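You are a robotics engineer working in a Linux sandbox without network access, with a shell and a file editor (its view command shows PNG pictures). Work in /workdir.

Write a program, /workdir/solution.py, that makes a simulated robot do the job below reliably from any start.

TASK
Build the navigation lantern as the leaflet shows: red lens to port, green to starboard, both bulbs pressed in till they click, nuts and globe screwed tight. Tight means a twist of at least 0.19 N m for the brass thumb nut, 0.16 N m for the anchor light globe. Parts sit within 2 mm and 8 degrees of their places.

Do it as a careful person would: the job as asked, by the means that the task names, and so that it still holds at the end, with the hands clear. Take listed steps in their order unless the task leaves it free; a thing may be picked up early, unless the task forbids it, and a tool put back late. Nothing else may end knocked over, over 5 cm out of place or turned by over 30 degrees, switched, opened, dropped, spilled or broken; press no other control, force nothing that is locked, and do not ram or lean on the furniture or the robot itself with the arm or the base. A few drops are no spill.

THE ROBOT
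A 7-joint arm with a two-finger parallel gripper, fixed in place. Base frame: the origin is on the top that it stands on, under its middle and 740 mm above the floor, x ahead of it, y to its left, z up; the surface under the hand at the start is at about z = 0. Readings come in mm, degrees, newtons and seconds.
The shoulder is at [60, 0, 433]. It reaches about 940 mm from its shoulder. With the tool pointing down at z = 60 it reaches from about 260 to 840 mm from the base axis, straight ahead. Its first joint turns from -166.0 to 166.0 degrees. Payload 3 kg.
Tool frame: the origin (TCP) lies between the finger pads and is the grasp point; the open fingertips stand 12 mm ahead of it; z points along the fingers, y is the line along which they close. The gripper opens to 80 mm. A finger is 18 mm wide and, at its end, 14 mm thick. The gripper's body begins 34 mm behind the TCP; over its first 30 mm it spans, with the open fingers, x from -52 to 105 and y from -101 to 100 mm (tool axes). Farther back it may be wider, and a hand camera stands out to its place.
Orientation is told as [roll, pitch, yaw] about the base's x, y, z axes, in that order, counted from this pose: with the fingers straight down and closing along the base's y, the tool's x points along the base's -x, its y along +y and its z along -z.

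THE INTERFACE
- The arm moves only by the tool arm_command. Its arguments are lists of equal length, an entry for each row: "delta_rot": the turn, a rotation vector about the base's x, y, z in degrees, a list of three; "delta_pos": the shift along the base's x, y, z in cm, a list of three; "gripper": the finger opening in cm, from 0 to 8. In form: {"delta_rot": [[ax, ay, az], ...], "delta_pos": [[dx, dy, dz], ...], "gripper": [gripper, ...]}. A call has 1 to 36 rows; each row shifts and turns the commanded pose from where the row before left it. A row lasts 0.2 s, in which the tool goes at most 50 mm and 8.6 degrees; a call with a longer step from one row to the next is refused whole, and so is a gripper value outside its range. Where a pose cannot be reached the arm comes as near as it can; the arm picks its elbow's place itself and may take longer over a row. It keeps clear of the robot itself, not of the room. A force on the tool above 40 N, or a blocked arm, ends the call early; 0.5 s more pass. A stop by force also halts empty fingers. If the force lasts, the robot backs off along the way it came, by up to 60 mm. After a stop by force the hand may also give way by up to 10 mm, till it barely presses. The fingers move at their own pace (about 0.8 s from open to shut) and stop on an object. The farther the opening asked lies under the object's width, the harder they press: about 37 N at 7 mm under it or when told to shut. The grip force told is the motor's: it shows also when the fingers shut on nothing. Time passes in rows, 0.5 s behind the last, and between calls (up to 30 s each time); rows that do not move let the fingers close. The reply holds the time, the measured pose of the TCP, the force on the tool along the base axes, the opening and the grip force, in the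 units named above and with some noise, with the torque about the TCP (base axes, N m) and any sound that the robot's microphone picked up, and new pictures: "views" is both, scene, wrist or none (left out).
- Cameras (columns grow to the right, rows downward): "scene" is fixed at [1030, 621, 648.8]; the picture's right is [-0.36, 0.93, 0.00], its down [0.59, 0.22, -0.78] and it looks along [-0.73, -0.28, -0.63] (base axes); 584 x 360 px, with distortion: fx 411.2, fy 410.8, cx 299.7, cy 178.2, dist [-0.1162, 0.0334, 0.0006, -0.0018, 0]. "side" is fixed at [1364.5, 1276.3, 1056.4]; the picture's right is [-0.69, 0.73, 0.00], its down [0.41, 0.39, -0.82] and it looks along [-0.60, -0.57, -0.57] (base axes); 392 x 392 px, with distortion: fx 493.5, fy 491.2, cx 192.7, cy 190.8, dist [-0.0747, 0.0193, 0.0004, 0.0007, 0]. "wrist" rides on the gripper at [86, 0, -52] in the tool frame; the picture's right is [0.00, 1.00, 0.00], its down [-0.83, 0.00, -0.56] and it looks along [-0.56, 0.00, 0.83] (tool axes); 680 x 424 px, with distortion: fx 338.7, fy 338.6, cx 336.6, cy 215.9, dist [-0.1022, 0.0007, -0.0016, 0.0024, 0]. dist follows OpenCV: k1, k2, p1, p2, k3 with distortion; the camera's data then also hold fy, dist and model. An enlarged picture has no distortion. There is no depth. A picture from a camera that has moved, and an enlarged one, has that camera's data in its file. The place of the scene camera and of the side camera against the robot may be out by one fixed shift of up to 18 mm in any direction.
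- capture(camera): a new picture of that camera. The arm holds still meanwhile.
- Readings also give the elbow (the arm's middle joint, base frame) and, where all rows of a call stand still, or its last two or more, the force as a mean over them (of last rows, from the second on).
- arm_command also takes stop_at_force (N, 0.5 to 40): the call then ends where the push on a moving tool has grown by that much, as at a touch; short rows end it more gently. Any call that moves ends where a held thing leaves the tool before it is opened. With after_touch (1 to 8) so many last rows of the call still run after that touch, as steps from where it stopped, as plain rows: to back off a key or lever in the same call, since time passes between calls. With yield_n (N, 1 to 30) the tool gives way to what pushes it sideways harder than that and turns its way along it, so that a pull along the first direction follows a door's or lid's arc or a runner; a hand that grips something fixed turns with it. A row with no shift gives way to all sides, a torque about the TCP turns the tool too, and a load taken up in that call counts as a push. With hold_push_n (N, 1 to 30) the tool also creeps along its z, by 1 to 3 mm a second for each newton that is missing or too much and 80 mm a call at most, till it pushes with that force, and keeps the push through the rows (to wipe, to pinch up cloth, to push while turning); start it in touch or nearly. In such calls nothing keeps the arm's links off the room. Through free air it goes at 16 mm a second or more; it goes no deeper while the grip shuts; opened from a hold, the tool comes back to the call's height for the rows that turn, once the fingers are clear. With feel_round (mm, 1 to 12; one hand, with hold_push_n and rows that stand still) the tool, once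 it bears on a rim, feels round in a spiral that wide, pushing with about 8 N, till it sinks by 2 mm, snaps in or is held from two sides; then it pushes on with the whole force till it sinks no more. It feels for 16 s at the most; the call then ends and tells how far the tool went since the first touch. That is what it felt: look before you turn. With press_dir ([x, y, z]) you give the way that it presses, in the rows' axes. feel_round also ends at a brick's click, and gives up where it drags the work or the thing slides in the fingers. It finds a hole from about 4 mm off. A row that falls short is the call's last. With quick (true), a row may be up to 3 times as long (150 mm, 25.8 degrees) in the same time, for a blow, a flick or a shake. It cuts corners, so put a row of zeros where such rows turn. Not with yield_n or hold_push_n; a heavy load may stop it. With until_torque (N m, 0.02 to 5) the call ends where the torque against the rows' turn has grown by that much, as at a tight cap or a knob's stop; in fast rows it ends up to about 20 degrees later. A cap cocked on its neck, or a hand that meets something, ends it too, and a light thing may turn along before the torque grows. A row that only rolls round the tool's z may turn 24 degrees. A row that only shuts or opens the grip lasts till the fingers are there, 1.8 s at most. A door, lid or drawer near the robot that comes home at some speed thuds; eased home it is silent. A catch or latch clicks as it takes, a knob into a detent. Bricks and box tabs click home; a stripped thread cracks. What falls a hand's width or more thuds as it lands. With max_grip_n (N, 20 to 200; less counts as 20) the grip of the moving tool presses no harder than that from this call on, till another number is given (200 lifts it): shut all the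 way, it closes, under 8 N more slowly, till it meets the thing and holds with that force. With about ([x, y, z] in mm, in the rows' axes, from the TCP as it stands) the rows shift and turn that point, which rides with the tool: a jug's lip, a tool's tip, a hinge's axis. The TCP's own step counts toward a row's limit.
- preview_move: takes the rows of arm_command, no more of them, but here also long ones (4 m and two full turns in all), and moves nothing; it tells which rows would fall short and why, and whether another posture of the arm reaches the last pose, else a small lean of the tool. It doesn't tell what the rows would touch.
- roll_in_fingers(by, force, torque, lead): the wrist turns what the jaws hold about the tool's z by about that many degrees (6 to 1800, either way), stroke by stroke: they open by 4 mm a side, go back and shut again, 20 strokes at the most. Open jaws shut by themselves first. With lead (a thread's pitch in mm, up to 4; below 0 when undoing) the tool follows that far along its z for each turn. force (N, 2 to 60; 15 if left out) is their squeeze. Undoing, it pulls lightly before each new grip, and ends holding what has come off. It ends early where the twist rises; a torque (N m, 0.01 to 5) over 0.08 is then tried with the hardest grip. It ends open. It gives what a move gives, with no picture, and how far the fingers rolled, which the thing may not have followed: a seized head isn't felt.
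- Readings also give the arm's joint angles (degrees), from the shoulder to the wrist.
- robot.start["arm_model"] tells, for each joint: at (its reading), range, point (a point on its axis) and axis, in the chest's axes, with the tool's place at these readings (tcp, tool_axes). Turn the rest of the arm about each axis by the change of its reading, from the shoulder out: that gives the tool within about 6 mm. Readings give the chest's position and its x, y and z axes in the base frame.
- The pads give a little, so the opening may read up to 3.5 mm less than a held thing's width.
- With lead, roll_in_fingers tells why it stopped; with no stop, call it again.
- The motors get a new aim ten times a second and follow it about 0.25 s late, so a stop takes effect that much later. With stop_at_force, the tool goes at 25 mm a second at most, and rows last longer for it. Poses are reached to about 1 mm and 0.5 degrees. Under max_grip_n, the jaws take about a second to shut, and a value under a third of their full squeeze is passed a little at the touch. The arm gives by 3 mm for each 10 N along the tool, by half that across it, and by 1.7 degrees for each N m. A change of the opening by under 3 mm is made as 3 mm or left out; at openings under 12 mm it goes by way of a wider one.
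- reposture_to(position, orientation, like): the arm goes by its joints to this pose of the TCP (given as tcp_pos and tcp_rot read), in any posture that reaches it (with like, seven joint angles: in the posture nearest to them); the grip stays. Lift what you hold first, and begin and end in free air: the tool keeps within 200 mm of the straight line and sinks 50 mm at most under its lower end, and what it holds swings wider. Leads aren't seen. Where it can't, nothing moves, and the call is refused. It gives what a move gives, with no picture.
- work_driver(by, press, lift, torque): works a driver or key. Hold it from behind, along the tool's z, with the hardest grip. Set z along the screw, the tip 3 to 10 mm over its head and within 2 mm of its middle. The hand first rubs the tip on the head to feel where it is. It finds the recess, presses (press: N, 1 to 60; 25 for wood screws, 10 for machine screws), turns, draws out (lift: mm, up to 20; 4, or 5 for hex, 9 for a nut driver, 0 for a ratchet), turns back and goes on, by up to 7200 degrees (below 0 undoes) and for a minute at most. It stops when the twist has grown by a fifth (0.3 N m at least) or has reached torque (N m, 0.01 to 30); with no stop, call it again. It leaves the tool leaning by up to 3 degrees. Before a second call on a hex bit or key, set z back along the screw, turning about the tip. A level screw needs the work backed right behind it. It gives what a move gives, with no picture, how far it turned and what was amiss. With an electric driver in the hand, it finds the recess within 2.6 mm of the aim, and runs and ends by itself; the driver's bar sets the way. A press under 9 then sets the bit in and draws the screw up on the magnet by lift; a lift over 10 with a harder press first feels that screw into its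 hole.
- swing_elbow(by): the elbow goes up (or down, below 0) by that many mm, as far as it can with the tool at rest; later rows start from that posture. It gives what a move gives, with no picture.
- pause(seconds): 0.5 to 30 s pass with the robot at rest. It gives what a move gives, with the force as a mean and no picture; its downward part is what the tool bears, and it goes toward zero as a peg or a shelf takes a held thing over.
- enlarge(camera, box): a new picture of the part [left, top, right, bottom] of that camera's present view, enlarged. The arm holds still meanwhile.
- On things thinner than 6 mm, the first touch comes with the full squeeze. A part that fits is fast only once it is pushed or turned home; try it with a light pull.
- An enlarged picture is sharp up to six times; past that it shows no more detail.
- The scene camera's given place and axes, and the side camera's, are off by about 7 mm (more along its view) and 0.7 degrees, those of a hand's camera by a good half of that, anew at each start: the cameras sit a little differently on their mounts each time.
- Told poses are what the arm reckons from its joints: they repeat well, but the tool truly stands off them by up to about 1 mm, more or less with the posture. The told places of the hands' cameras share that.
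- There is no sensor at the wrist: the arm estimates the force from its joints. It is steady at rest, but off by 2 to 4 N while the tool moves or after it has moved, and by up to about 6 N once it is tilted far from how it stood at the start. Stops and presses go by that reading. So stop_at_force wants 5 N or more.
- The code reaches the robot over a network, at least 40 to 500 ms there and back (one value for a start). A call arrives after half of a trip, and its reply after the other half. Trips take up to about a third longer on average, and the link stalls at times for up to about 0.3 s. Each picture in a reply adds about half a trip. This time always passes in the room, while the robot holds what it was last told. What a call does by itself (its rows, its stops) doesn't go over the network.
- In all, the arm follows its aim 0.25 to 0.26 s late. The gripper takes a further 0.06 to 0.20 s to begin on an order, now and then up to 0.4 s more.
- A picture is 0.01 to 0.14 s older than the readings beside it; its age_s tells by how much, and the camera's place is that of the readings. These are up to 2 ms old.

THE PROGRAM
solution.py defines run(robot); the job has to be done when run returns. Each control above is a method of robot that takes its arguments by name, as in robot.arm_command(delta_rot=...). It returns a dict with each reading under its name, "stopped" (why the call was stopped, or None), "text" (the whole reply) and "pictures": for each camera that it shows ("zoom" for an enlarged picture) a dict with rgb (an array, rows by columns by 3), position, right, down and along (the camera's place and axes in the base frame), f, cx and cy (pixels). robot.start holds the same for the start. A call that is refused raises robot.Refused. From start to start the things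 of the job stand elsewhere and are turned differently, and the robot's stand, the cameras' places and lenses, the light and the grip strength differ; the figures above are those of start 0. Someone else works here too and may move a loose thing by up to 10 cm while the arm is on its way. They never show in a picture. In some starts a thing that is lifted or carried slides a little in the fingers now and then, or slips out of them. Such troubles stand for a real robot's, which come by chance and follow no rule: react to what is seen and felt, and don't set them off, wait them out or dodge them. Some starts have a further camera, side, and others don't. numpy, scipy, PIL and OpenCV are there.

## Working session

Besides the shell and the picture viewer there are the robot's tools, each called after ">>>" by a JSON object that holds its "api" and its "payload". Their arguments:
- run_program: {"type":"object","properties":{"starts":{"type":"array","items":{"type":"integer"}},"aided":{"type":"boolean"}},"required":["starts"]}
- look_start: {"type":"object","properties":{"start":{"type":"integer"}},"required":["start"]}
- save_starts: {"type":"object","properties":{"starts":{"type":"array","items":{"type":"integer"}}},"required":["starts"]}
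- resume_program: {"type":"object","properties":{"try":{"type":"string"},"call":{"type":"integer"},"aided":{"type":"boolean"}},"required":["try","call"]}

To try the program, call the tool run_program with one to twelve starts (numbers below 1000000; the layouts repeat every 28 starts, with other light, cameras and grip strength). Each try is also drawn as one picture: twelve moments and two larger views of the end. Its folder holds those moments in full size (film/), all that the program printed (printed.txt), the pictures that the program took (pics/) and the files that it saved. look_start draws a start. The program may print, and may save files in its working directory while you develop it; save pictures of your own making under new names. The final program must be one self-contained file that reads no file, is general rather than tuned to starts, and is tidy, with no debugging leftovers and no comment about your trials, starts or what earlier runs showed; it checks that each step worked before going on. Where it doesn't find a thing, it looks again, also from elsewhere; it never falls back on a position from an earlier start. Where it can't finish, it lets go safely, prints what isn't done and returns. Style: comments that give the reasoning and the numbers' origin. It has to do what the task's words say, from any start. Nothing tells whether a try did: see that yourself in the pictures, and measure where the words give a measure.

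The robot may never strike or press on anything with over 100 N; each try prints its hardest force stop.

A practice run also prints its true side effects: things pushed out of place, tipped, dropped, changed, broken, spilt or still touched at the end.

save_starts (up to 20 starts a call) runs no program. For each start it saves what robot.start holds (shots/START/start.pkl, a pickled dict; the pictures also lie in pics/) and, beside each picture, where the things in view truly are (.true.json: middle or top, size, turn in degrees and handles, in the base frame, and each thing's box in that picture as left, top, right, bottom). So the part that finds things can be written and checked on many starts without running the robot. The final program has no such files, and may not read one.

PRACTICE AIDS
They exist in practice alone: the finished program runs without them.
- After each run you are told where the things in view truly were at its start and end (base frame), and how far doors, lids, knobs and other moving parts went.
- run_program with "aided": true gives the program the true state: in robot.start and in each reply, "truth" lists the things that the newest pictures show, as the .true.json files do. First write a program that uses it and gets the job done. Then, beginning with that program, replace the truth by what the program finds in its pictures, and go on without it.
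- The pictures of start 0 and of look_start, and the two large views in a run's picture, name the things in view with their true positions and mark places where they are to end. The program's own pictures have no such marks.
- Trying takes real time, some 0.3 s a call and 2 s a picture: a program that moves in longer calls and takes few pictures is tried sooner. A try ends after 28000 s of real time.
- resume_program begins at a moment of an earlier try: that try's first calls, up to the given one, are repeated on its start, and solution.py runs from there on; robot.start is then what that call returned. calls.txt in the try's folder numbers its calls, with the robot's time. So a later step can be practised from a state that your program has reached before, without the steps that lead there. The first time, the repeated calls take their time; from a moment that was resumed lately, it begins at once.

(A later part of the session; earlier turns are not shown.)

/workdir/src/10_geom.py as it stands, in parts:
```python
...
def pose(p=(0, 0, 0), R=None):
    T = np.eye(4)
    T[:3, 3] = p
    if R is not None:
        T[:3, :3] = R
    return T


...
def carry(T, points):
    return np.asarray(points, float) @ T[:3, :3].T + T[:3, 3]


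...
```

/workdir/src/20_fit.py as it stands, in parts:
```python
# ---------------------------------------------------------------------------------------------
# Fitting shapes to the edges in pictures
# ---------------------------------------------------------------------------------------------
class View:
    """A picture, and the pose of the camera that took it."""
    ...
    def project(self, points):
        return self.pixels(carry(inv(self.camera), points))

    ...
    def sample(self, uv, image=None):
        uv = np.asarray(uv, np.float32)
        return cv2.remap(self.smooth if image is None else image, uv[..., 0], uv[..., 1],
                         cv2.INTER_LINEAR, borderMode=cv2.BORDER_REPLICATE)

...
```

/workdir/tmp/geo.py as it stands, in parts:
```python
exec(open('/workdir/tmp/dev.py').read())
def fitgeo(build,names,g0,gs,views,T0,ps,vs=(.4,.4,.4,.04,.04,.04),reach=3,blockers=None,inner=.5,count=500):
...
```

View /workdir/tmp/m.png

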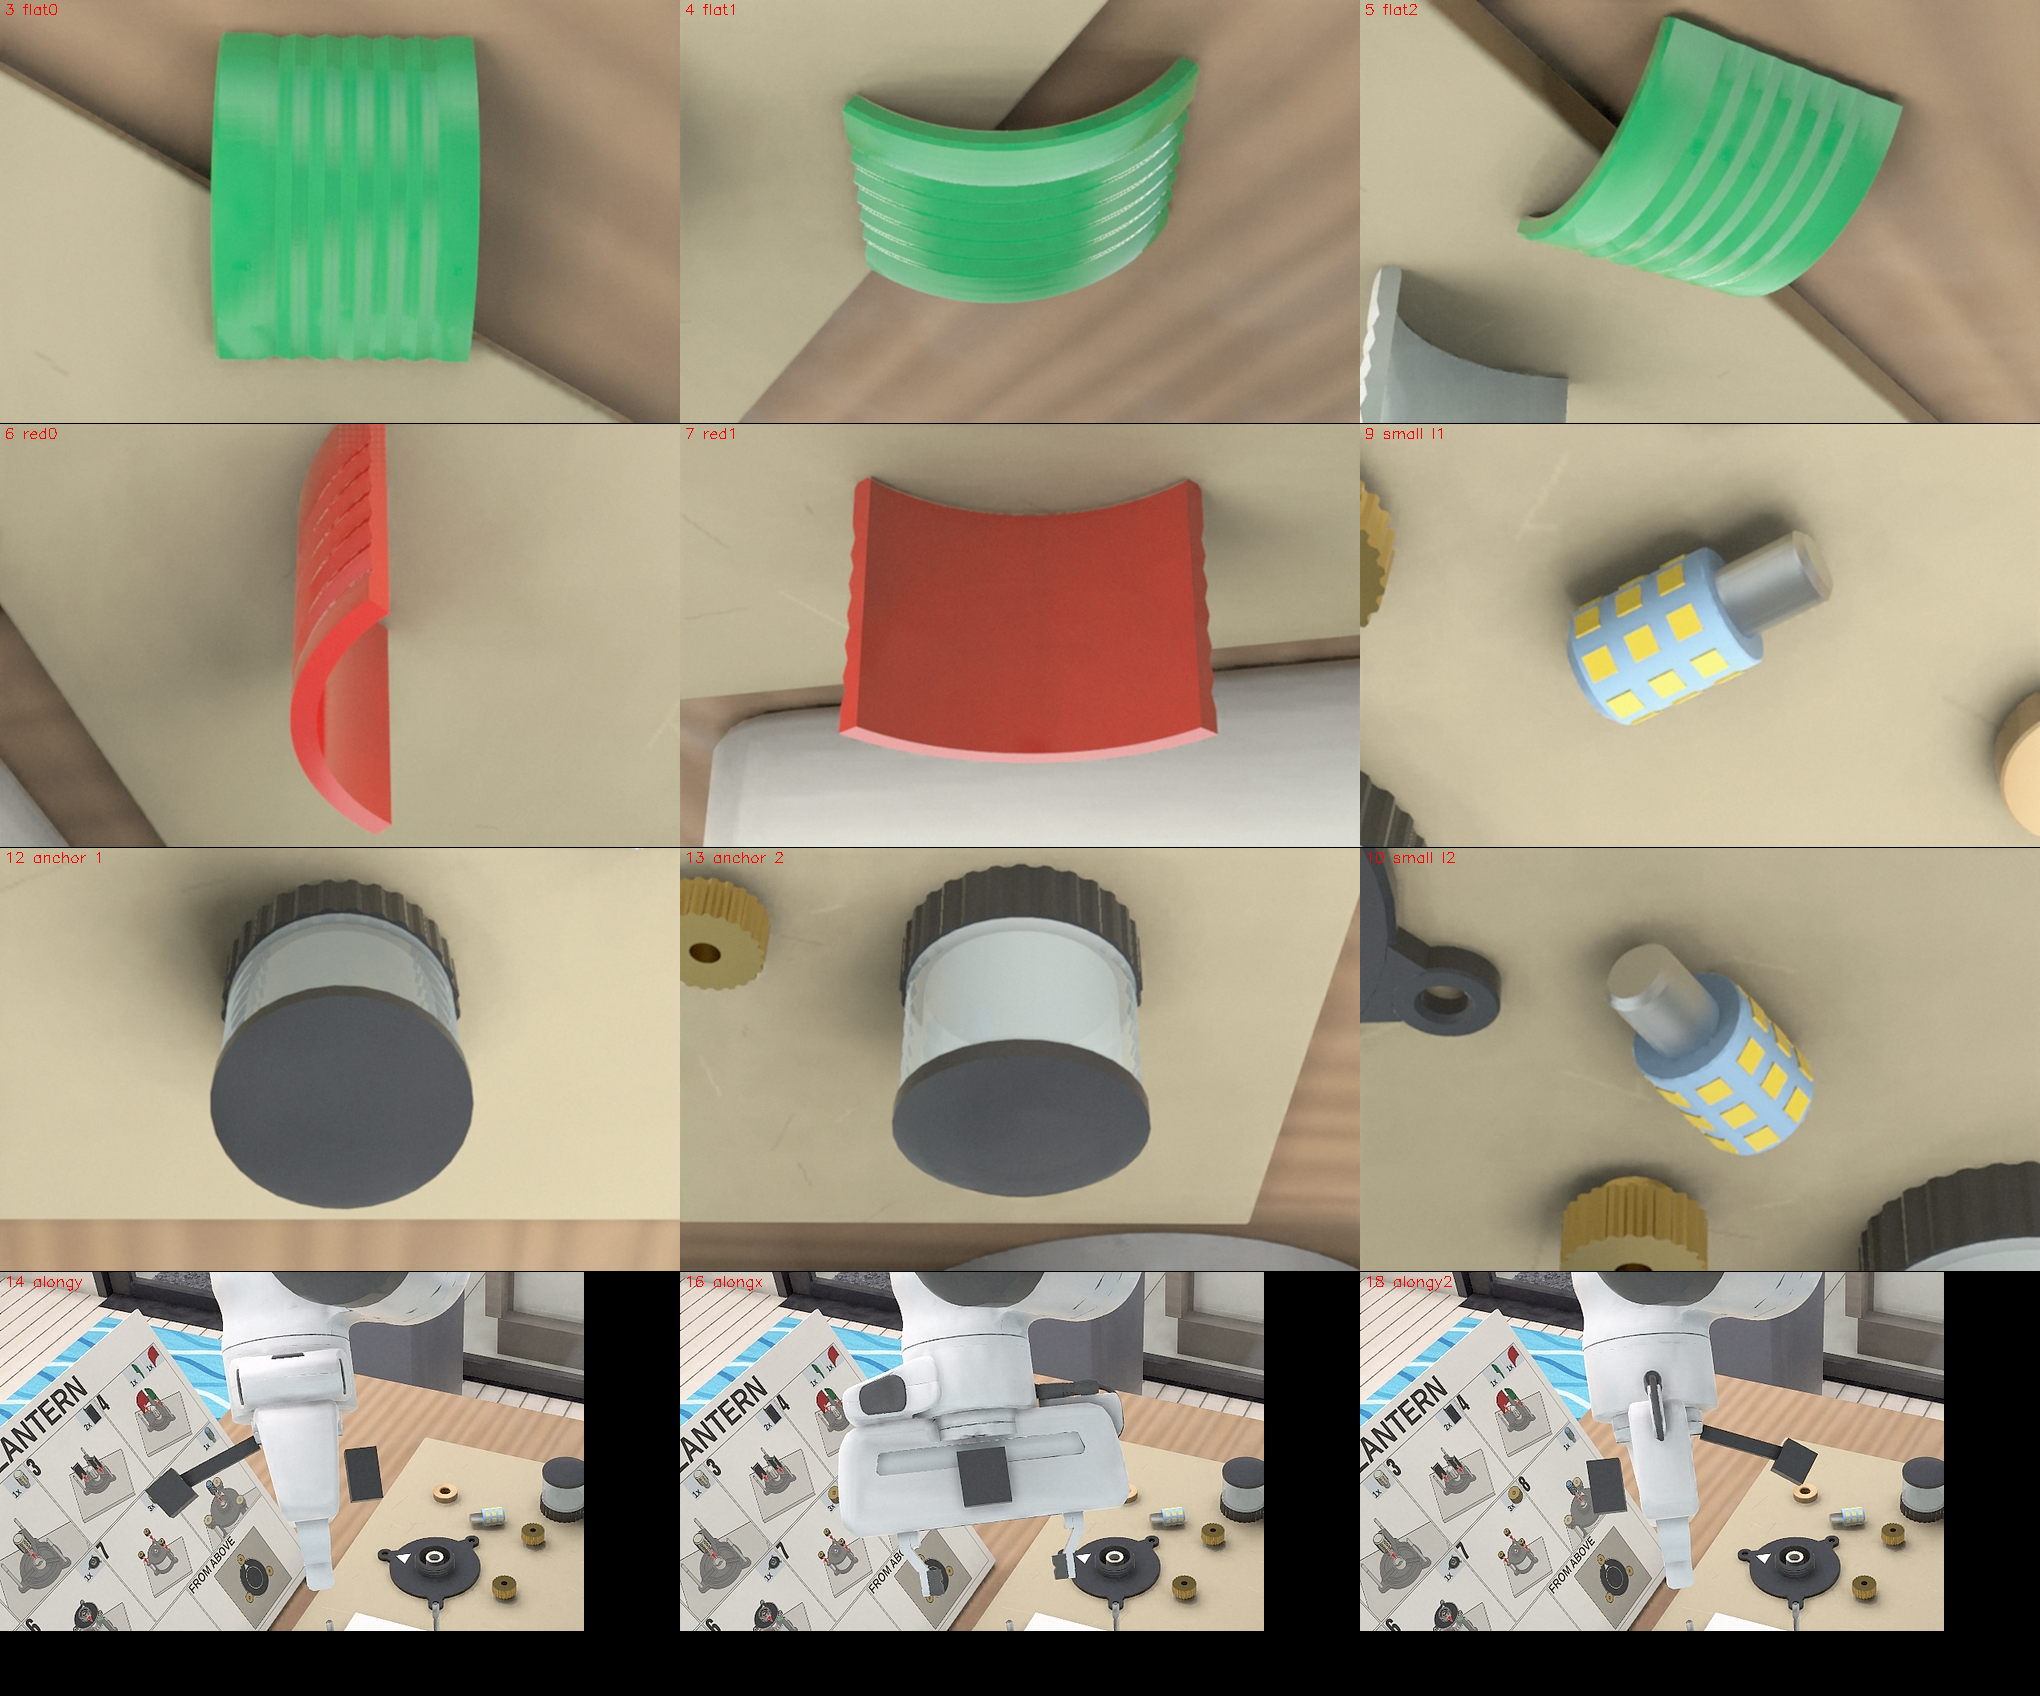

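```bash
cd /workdir; cat > tmp/hand1.py <<'E'
exec(open('/workdir/tmp/dev.py').read())
log=pickle.load(open('/workdir/runs/006_start26/log.pkl','rb'))
outs=[]
for i,ax in ((14,0),(16,1)):
    v=View(log[i][1]); T=pose(log[i][3],Rotation.from_euler('xyz',log[i][4],degrees=True).as_matrix()@FINGERS_DOWN)
    a,z=np.meshgrid(np.arange(-130,130,.33),np.arange(-190,30,.33)); P=np.zeros(a.shape+(3,)); P[...,ax]=a; P[...,2]=z
    im=v.sample(v.project(carry(T,P)),v.rgb)[...,::-1].copy()
    for u in range(-120,130,20):
        cv2.line(im,(int((u+130)/.33),0),(int((u+130)/.33),999),(0,0,255) if u==0 else (0,200,255),1); cv2.putText(im,str(u),(int((u+130)/.33),12),0,.4,(0,0,255))
    for u in range(-180,30,20):
        cv2.line(im,(0,int((u+190)/.33)),(999,int((u+190)/.33)),(0,0,255) if u==0 else (0,200,255),1); cv2.putText(im,str(u),(0,int((u+190)/.33)),0,.4,(0,0,255))
    outs.append(im)
cv2.imwrite('/workdir/tmp/m.png',np.hstack(outs))
# stand: rectify scene pictures at z=100
outs=[]
for s in (1,2,10,19):
    d=pickle.load(open(f'/workdir/shots/{s}/start.pkl','rb')); v=View(d['pictures']['scene'])
    a,b=np.meshgrid(np.arange(-250,250,1.),np.arange(250,-250,-1.)); P=np.stack([a,b,0*a+100],-1)
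    im=(255*(v.sample(v.project(P),v.rgb)/255.)**.6).astype(np.uint8)[...,::-1].copy()
    for u in range(-200,250,50):
        cv2.line(im,(u+250,0),(u+250,999),(0,0,255) if u==0 else (0,200,255),1); cv2.line(im,(0,u+250),(999,u+250),(0,0,255) if u==0 else (0,200,255),1)
    outs.append(im)
cv2.imwrite('/workdir/tmp/m2.png',np.hstack(outs))
E
python3 tmp/hand1.py
```

```text
(no output)
```

View /workdir/tmp/m.png

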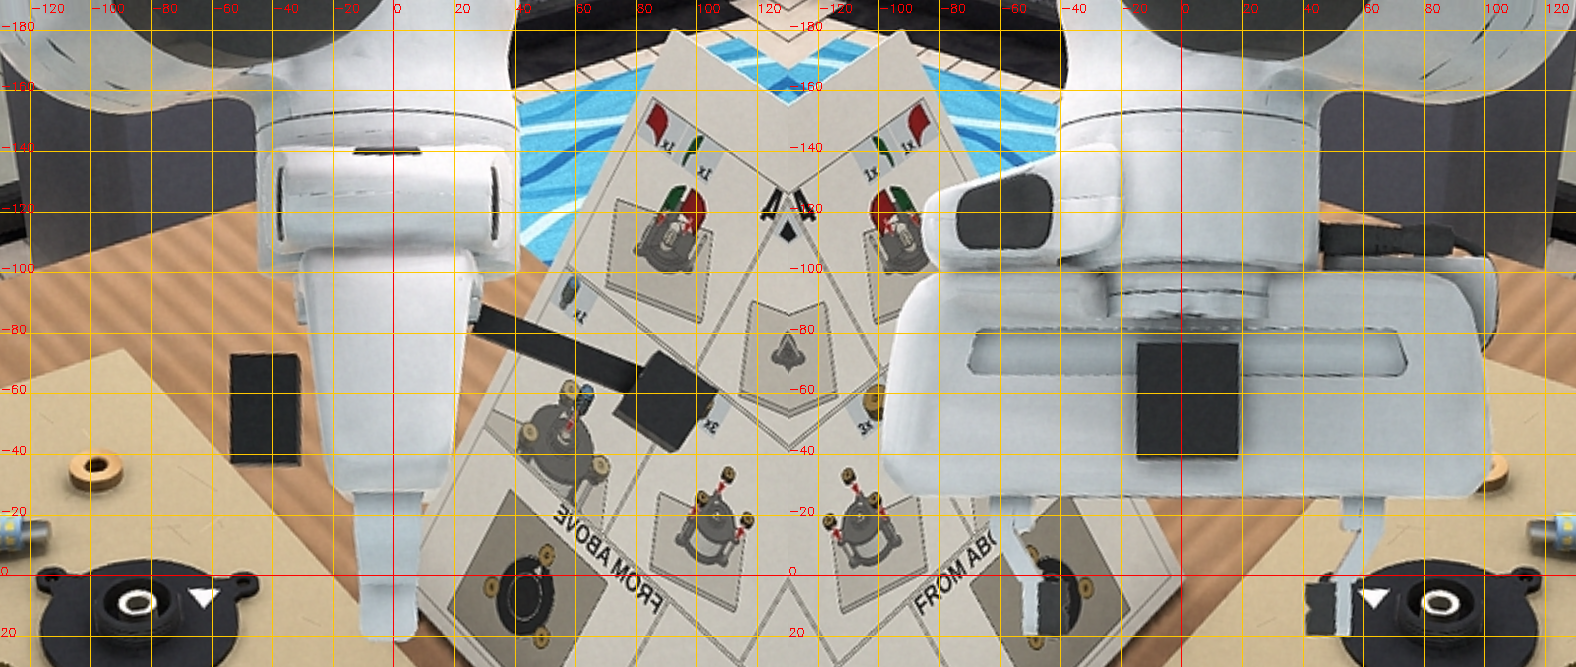

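View /workdir/tmp/m2.png

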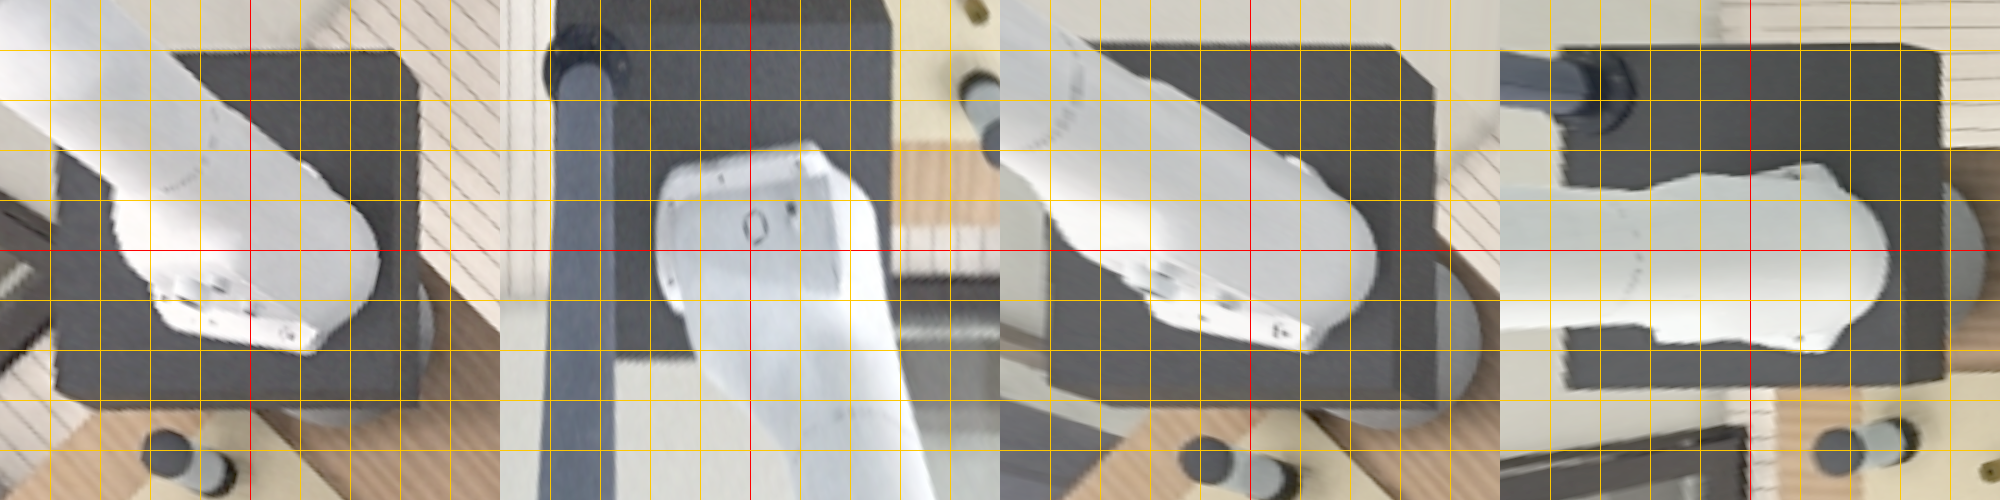

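```bash
cd /workdir
cat > solution.py <<'E'
import numpy as np
def run(robot):
    def mv(rows,tag='',**kw):
        r=robot.arm_command(delta_pos=[list(np.array(d,float)/10) for d in rows],delta_rot=[[0,0,0]]*len(rows),gripper=[8]*len(rows),**kw)
        mv.c=mv.c+np.sum(rows,0)
        print(tag,np.round(np.sum(rows,0),1),len(rows),r['time'],'err',np.round(r['tcp_pos']-mv.c,1),r['tcp_rot'],r['wrist_force'],r['stopped'])
    r=robot.reposture_to(position=[320,395,200],orientation=[0,0,0],like=[56,10,0,145,0,25,56]); mv.c=np.array([320,395,200.]); print(r['tcp_pos'])
    mv([[0,0,0]]); mv([[0,0,0]]*6)
    for k in range(6): mv([[.3,0,0]])
    for k in range(4): mv([[-.6,0,0]])
    for k in range(4): mv([[0,.6,0]])
    for k in range(3): mv([[0,-1.2,0]])
    for k in range(3):
        mv([[0,0,-5]]*4,'down'); mv([[0,0,5]]*4,'up')
    for k in range(3):
        mv([[.3,0,-5]]+[[0,0,-5]]*3,'down'); mv([[0,0,5]]*4,'up')
    mv([[0,0,-2]]*10,'slow'); mv([[0,0,20]],'up')
    mv([[0,0,-2]]*10,'slow',stop_at_force=6); mv([[0,0,20]],'up')
    for k in range(4): mv([[0,0,-1.5]]*4,'creep')
    for k in range(4): mv([[.3,0,3],[0,0,-3]],'bob')
    for k in range(4): mv([[2.3,0,0],[-4,0,0],[3,0,0],[-1,0,0]],'dither')
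E
```

```text
(no output)
```

>>> {"api": "run_program", "payload": {"starts": [26,18], "aided": true}}

```text
start 26: the program ran to its end; ended at 57 s after 48 calls; force stops 0; side effects: none; picture: runs/007_start26/film.png
truly, at the start (base frame, mm): light screen middle [173.0, 500.0, 32.0], turned -25.0 degrees; light screen middle [280.0, 615.0, 32.0], turned 51.0 degrees; red side lens middle [316.0, 747.0, 32.0], turned 77.0 degrees; white stern lens middle [199.0, 644.0, 32.0], turned -3.0 degrees; green side lens middle [119.0, 616.0, 12.0], turned -151.0 degrees; lantern deck middle [369.0, 195.0, 18.0], turned -90.0 degrees; large lantern bulb middle [450.0, 483.0, 21.0], turned 84.0 degrees; small lantern bulb middle [335.0, 105.0, 18.0], turned -59.0 degrees; brass thumb nut middle [145.0, 265.0, 17.0], turned 160.0 degrees; brass thumb nut middle [279.0, 207.0, 17.0], turned 57.0 degrees; brass thumb nut middle [278.0, 116.0, 17.0], turned 161.0 degrees; anchor light globe middle [263.0, 49.0, 37.0], turned 104.0 degrees; lantern foot middle [320.0, 395.0, 58.0], turned -90.0 degrees; lantern kit board middle [295.0, 395.0, 9.0], turned -90.0 degrees; lantern leaflet middle [581.0, 432.0, 133.0], turned -90.0 degrees
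truly, at the end (base frame, mm): light screen middle [173.0, 500.0, 32.0], turned -25.0 degrees; light screen middle [280.0, 615.0, 32.0], turned 51.0 degrees; red side lens middle [316.0, 747.0, 32.0], turned 77.0 degrees; white stern lens middle [199.0, 644.0, 32.0], turned -3.0 degrees; green side lens middle [119.0, 616.0, 12.0], turned -151.0 degrees; lantern deck middle [369.0, 195.0, 18.0], turned -90.0 degrees; large lantern bulb middle [450.0, 483.0, 21.0], turned 84.0 degrees; small lantern bulb middle [335.0, 105.0, 18.0], turned -59.0 degrees; brass thumb nut middle [145.0, 265.0, 17.0], turned 160.0 degrees; brass thumb nut middle [279.0, 207.0, 17.0], turned 57.0 degrees; brass thumb nut middle [278.0, 116.0, 17.0], turned 161.0 degrees; anchor light globe middle [263.0, 49.0, 37.0], turned 104.0 degrees; lantern foot middle [320.0, 395.0, 58.0], turned -90.0 degrees; lantern kit board middle [295.0, 395.0, 9.0], turned -90.0 degrees; lantern leaflet middle [581.0, 432.0, 133.0], turned -90.0 degrees
.0, 0.0, 0.0] [-0.1, -0.9, -0.5] None
 [ 0.  -1.2  0. ] 1 17.4 err [-0.1 -0.   0.1] [0.0, 0.0, 0.0] [-0.3, -0.9, 0.2] None
down [  0   0 -20] 4 18.9 err [ 0.3  0.6 -0.1] [0.0, 0.0, 0.0] [-0.7, -0.2, -0.3] None
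up [ 0  0 20] 4 20.3 err [ 0.1 -0.1 -0.3] [0.0, 0.0, 0.0] [0.6, -1.2, -0.6] None
down [  0   0 -20] 4 21.7 err [ 0.1  0.5 -0.5] [0.0, 0.0, 0.0] [-1.5, -0.2, -0.5] None
up [ 0  0 20] 4 23.1 err [-0.4  0.1 -0.4] [0.0, 0.0, 0.0] [0.2, 0.7, -1.3] None
down [  0   0 -20] 4 24.5 err [0.3 0.5 0. ] [0.0, 0.0, 0.0] [0.0, -0.3, 0.1] None
up [ 0  0 20] 4 25.9 err [-0.1  0.1 -0.4] [0.0, 0.0, 0.0] [0.0, -1.4, 1.2] None
down [  0.3   0.  -20. ] 4 27.3 err [-0.3  0.3 -0.3] [0.0, 0.0, 0.0] [-0.2, 0.3, -1.5] None
up [ 0  0 20] 4 28.7 err [-0.5  0.3 -0.3] [0.0, 0.0, 0.0] [-0.6, -1.0, 0.2] None
down [  0.3   0.  -20. ] 4 30.1 err [-0.1 -0.3  0.4] [0.0, 0.0, 0.0] [-0.7, -1.1, -1.2] None
up [ 0  0 20] 4 31.6 err [-0.2 -0.7 -0.4] [0.0, 0.0, 0.0] [0.3, -1.0, -1.1] None
down [  0.3   0.  -20. ] 4 33.0 err [-0.3  0.2 -0.3] [0.0, 0.0, 0.0] [-0.5, -0.7, 0.1] None
up [ 0  0 20] 4 34.4 err [-0.4  0.1 -0.3] [0.0, 0.0, 0.0] [0.0, -0.8, 0.6] None
slow [  0   0 -20] 10 37.0 err [-0.2  0.3  0.2] [0.0, 0.0, 0.0] [0.4, -0.7, 1.2] None
up [ 0  0 20] 1 37.8 err [ 0.1 -0.4 -0.3] [0.0, 0.0, 0.0] [-0.3, -0.3, -0.7] None
slow [  0   0 -20] 10 40.4 err [ 0.   0.1 -0.6] [0.0, 0.0, 0.0] [0.8, -0.9, 0.3] None
up [ 0  0 20] 1 41.2 err [-0.2 -0.5 -0.7] [0.0, 0.0, 0.0] [0.4, 0.5, 0.5] None
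creep [ 0.  0. -6.] 4 42.6 err [ 0.1 -0.  -0.1] [0.0, 0.0, 0.0] [0.3, -1.5, 1.1] None
creep [ 0.  0. -6.] 4 44.0 err [ 0.1 -0.4 -0.5] [0.0, 0.0, 0.0] [-0.1, -0.9, 0.3] None
creep [ 0.  0. -6.] 4 45.5 err [ 0.2 -0.   0. ] [0.0, 0.0, 0.0] [0.1, 0.0, -0.8] None
creep [ 0.  0. -6.] 4 46.9 err [0.3 0.1 0.4] [0.0, 0.0, 0.0] [1.0, -1.5, 0.5] None
bob [0.3 0.  0. ] 2 47.9 err [0.  0.1 0.2] [0.0, 0.0, 0.0] [-0.4, -0.3, -0.3] None
bob [0.3 0.  0. ] 2 48.9 err [-0.2  0.2  0.2] [0.0, 0.0, 0.0] [-0.6, -0.4, -0.5] None
bob [0.3 0.  0. ] 2 49.9 err [-0.4  0.3  0.3] [0.0, 0.0, 0.0] [-0.6, -0.7, -0.1] None
bob [0.3 0.  0. ] 2 50.9 err [-0.2 -0.6  0.3] [0.0, 0.0, 0.0] [-0.5, 0.8, 0.0] None
dither [0.3 0.  0. ] 4 52.3 err [ 0.7 -0.1  0.4] [0.0, 0.0, 0.0] [0.7, 0.2, 0.1] None
dither [0.3 0.  0. ] 4 53.8 err [ 0.8 -0.3  0.4] [0.0, 0.0, 0.0] [-0.6, 0.5, -0.6] None
dither [0.3 0.  0. ] 4 55.2 err [0.5 0.3 0.3] [0.0, 0.0, 0.0] [0.7, -0.2, 0.0] None
dither [0.3 0.  0. ] 4 56.6 err [ 0.2 -0.5 -0.2] [0.0, 0.0, 0.0] [-0.5, -0.6, -0.5] None

start 18: the program ran to its end; ended at 59 s after 48 calls; force stops 0; side effects: none; picture: runs/007_start18/film.png
truly, at the start (base frame, mm): light screen middle [198.0, 511.0, 32.0], turned -13.0 degrees; light screen middle [257.0, 547.0, 32.0], turned 86.0 degrees; red side lens middle [96.0, 736.0, 8.0], turned 45.0 degrees; white stern lens middle [309.0, 722.0, 32.0], turned 101.0 degrees; green side lens middle [406.0, 657.0, 32.0], turned 116.0 degrees; lantern deck middle [369.0, 195.0, 18.0], turned -90.0 degrees; large lantern bulb middle [446.0, 522.0, 21.0], turned -72.0 degrees; small lantern bulb middle [284.0, 183.0, 18.0], turned -56.0 degrees; brass thumb nut middle [158.0, 222.0, 17.0], turned -57.0 degrees; brass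 thumb nut middle [262.0, 232.0, 17.0], turned 149.0 degrees; brass thumb nut middle [210.0, 129.0, 17.0], turned -90.0 degrees; anchor light globe middle [305.0, 78.0, 37.0], turned -67.0 degrees; lantern leaflet middle [591.0, 337.0, 133.0], turned -87.0 degrees; lantern foot middle [320.0, 395.0, 58.0], turned -90.0 degrees; lantern kit board middle [295.0, 395.0, 9.0], turned -90.0 degrees
truly, at the end (base frame, mm): light screen middle [198.0, 511.0, 32.0], turned -13.0 degrees; light screen middle [257.0, 547.0, 32.0], turned 86.0 degrees; red side lens middle [96.0, 736.0, 8.0], turned 45.0 degrees; white stern lens middle [309.0, 722.0, 32.0], turned 101.0 degrees; green side lens middle [406.0, 657.0, 32.0], turned 116.0 degrees; lantern deck middle [369.0, 195.0, 18.0], turned -90.0 degrees; large lantern bulb middle [446.0, 522.0, 21.0], turned -72.0 degrees; small lantern bulb middle [284.0, 183.0, 18.0], turned -56.0 degrees; brass thumb nut middle [158.0, 222.0, 17.0], turned -57.0 degrees; brass thumb nut middle [262.0, 232.0, 17.0], turned 149.0 degrees; brass thumb nut middle [210.0, 129.0, 17.0], turned -90.0 degrees; anchor light globe middle [305.0, 78.0, 37.0], turned -67.0 degrees; lantern foot middle [320.0, 395.0, 58.0], turned -90.0 degrees; lantern kit board middle [295.0, 395.0, 9.0], turned -90.0 degrees; lantern leaflet middle [591.0, 337.0, 133.0], turned -87.0 degrees
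 [1.0, 1.1, -1.0] None
 [ 0.  -1.2  0. ] 1 19.0 err [ 0.  -0.5 -0.3] [0.1, 0.0, 0.0] [0.8, 1.5, -1.0] None
down [  0   0 -20] 4 20.4 err [ 0.5  0.1 -0.1] [0.1, -0.1, 0.0] [0.7, 0.8, -0.2] None
up [ 0  0 20] 4 21.9 err [-0.1 -0.5 -0.3] [0.1, 0.0, 0.0] [0.3, 0.4, -1.9] None
down [  0   0 -20] 4 23.3 err [ 0.3 -0.  -0.2] [0.1, -0.1, 0.0] [0.1, 0.8, -0.1] None
up [ 0  0 20] 4 24.8 err [ 0.1 -0.5 -0.1] [0.1, 0.0, 0.0] [0.5, 0.8, -1.8] None
down [  0   0 -20] 4 26.2 err [ 0.2  0.1 -0.1] [0.1, -0.1, 0.0] [0.6, 0.5, 0.1] None
up [ 0  0 20] 4 27.7 err [-0.3 -0.4  0. ] [0.1, 0.0, 0.0] [0.7, -0.3, -0.9] None
down [  0.3   0.  -20. ] 4 29.1 err [-0.2  0.4  0.4] [0.1, -0.1, 0.0] [0.1, 1.3, 0.3] None
up [ 0  0 20] 4 30.6 err [-0.5 -0.1 -0.1] [0.1, 0.0, 0.0] [0.8, 0.6, -0.5] None
down [  0.3   0.  -20. ] 4 32.0 err [ 0.2 -0.2  0.6] [0.1, -0.1, 0.0] [-0.2, -0.1, 0.0] None
up [ 0  0 20] 4 33.5 err [-0.1 -0.5  0. ] [0.1, 0.0, 0.0] [0.1, -0.4, -0.6] None
down [  0.3   0.  -20. ] 4 34.9 err [-0.3 -0.2  0.1] [0.1, -0.1, 0.0] [-0.6, -0.2, -1.2] None
up [ 0  0 20] 4 36.4 err [-0.5 -0.3  0. ] [0.1, 0.0, 0.0] [0.5, 0.2, -0.7] None
slow [  0   0 -20] 10 39.0 err [ 0.1  0.4 -0.2] [0.1, -0.1, 0.1] [0.4, 0.8, 0.0] None
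up [ 0  0 20] 1 39.9 err [ 0.3 -0.1  0.3] [0.1, -0.1, 0.0] [0.0, 0.4, -2.0] None
slow [  0   0 -20] 10 42.5 err [ 0.3 -0.1  0. ] [0.1, -0.1, 0.0] [0.2, 0.1, -0.6] None
up [ 0  0 20] 1 43.5 err [ 0.2 -0.   0. ] [0.1, -0.1, 0.0] [0.9, -0.1, -1.6] None
creep [ 0.  0. -6.] 4 45.0 err [ 0.4 -0.   0. ] [0.1, -0.1, 0.0] [0.7, -0.7, -0.7] None
creep [ 0.  0. -6.] 4 46.5 err [ 0.2 -0.   0. ] [0.1, -0.1, 0.0] [0.6, 0.7, -0.3] None
creep [ 0.  0. -6.] 4 47.9 err [ 0.3 -0.2  0.4] [0.1, -0.1, 0.0] [0.0, 0.7, -0.4] None
creep [ 0.  0. -6.] 4 49.4 err [ 0.4 -0.  -0.3] [0.1, -0.1, 0.0] [-0.6, 0.2, 0.3] None
bob [0.3 0.  0. ] 2 50.4 err [0.1 0.1 0. ] [0.1, -0.1, 0.0] [-0.9, -0.1, -0.2] None
bob [0.3 0.  0. ] 2 51.5 err [-0.1  0.2 -0.2] [0.1, 0.0, 0.0] [-0.6, 0.8, -0.6] None
bob [0.3 0.  0. ] 2 52.5 err [-0.4 -0.2  0.5] [0.1, -0.1, 0.0] [-0.2, 0.6, 0.1] None
bob [0.3 0.  0. ] 2 53.6 err [-0.6 -0.1  0.2] [0.1, -0.1, 0.0] [0.1, -0.4, -0.2] None
dither [0.3 0.  0. ] 4 55.0 err [ 0.4 -0.3  0.1] [0.1, 0.0, 0.0] [0.2, -0.7, 0.5] None
dither [0.3 0.  0. ] 4 56.5 err [-0.  -0.4  0.1] [0.1, -0.1, 0.0] [0.5, -0.1, -0.1] None
dither [0.3 0.  0. ] 4 57.9 err [ 0.3 -0.1  0.1] [0.1, -0.1, 0.0] [0.7, 0.5, 0.3] None
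dither [0.3 0.  0. ] 4 59.4 err [-0.  -0.3  0. ] [0.1, -0.1, 0.0] [0.2, -0.2, 0.5] None
```

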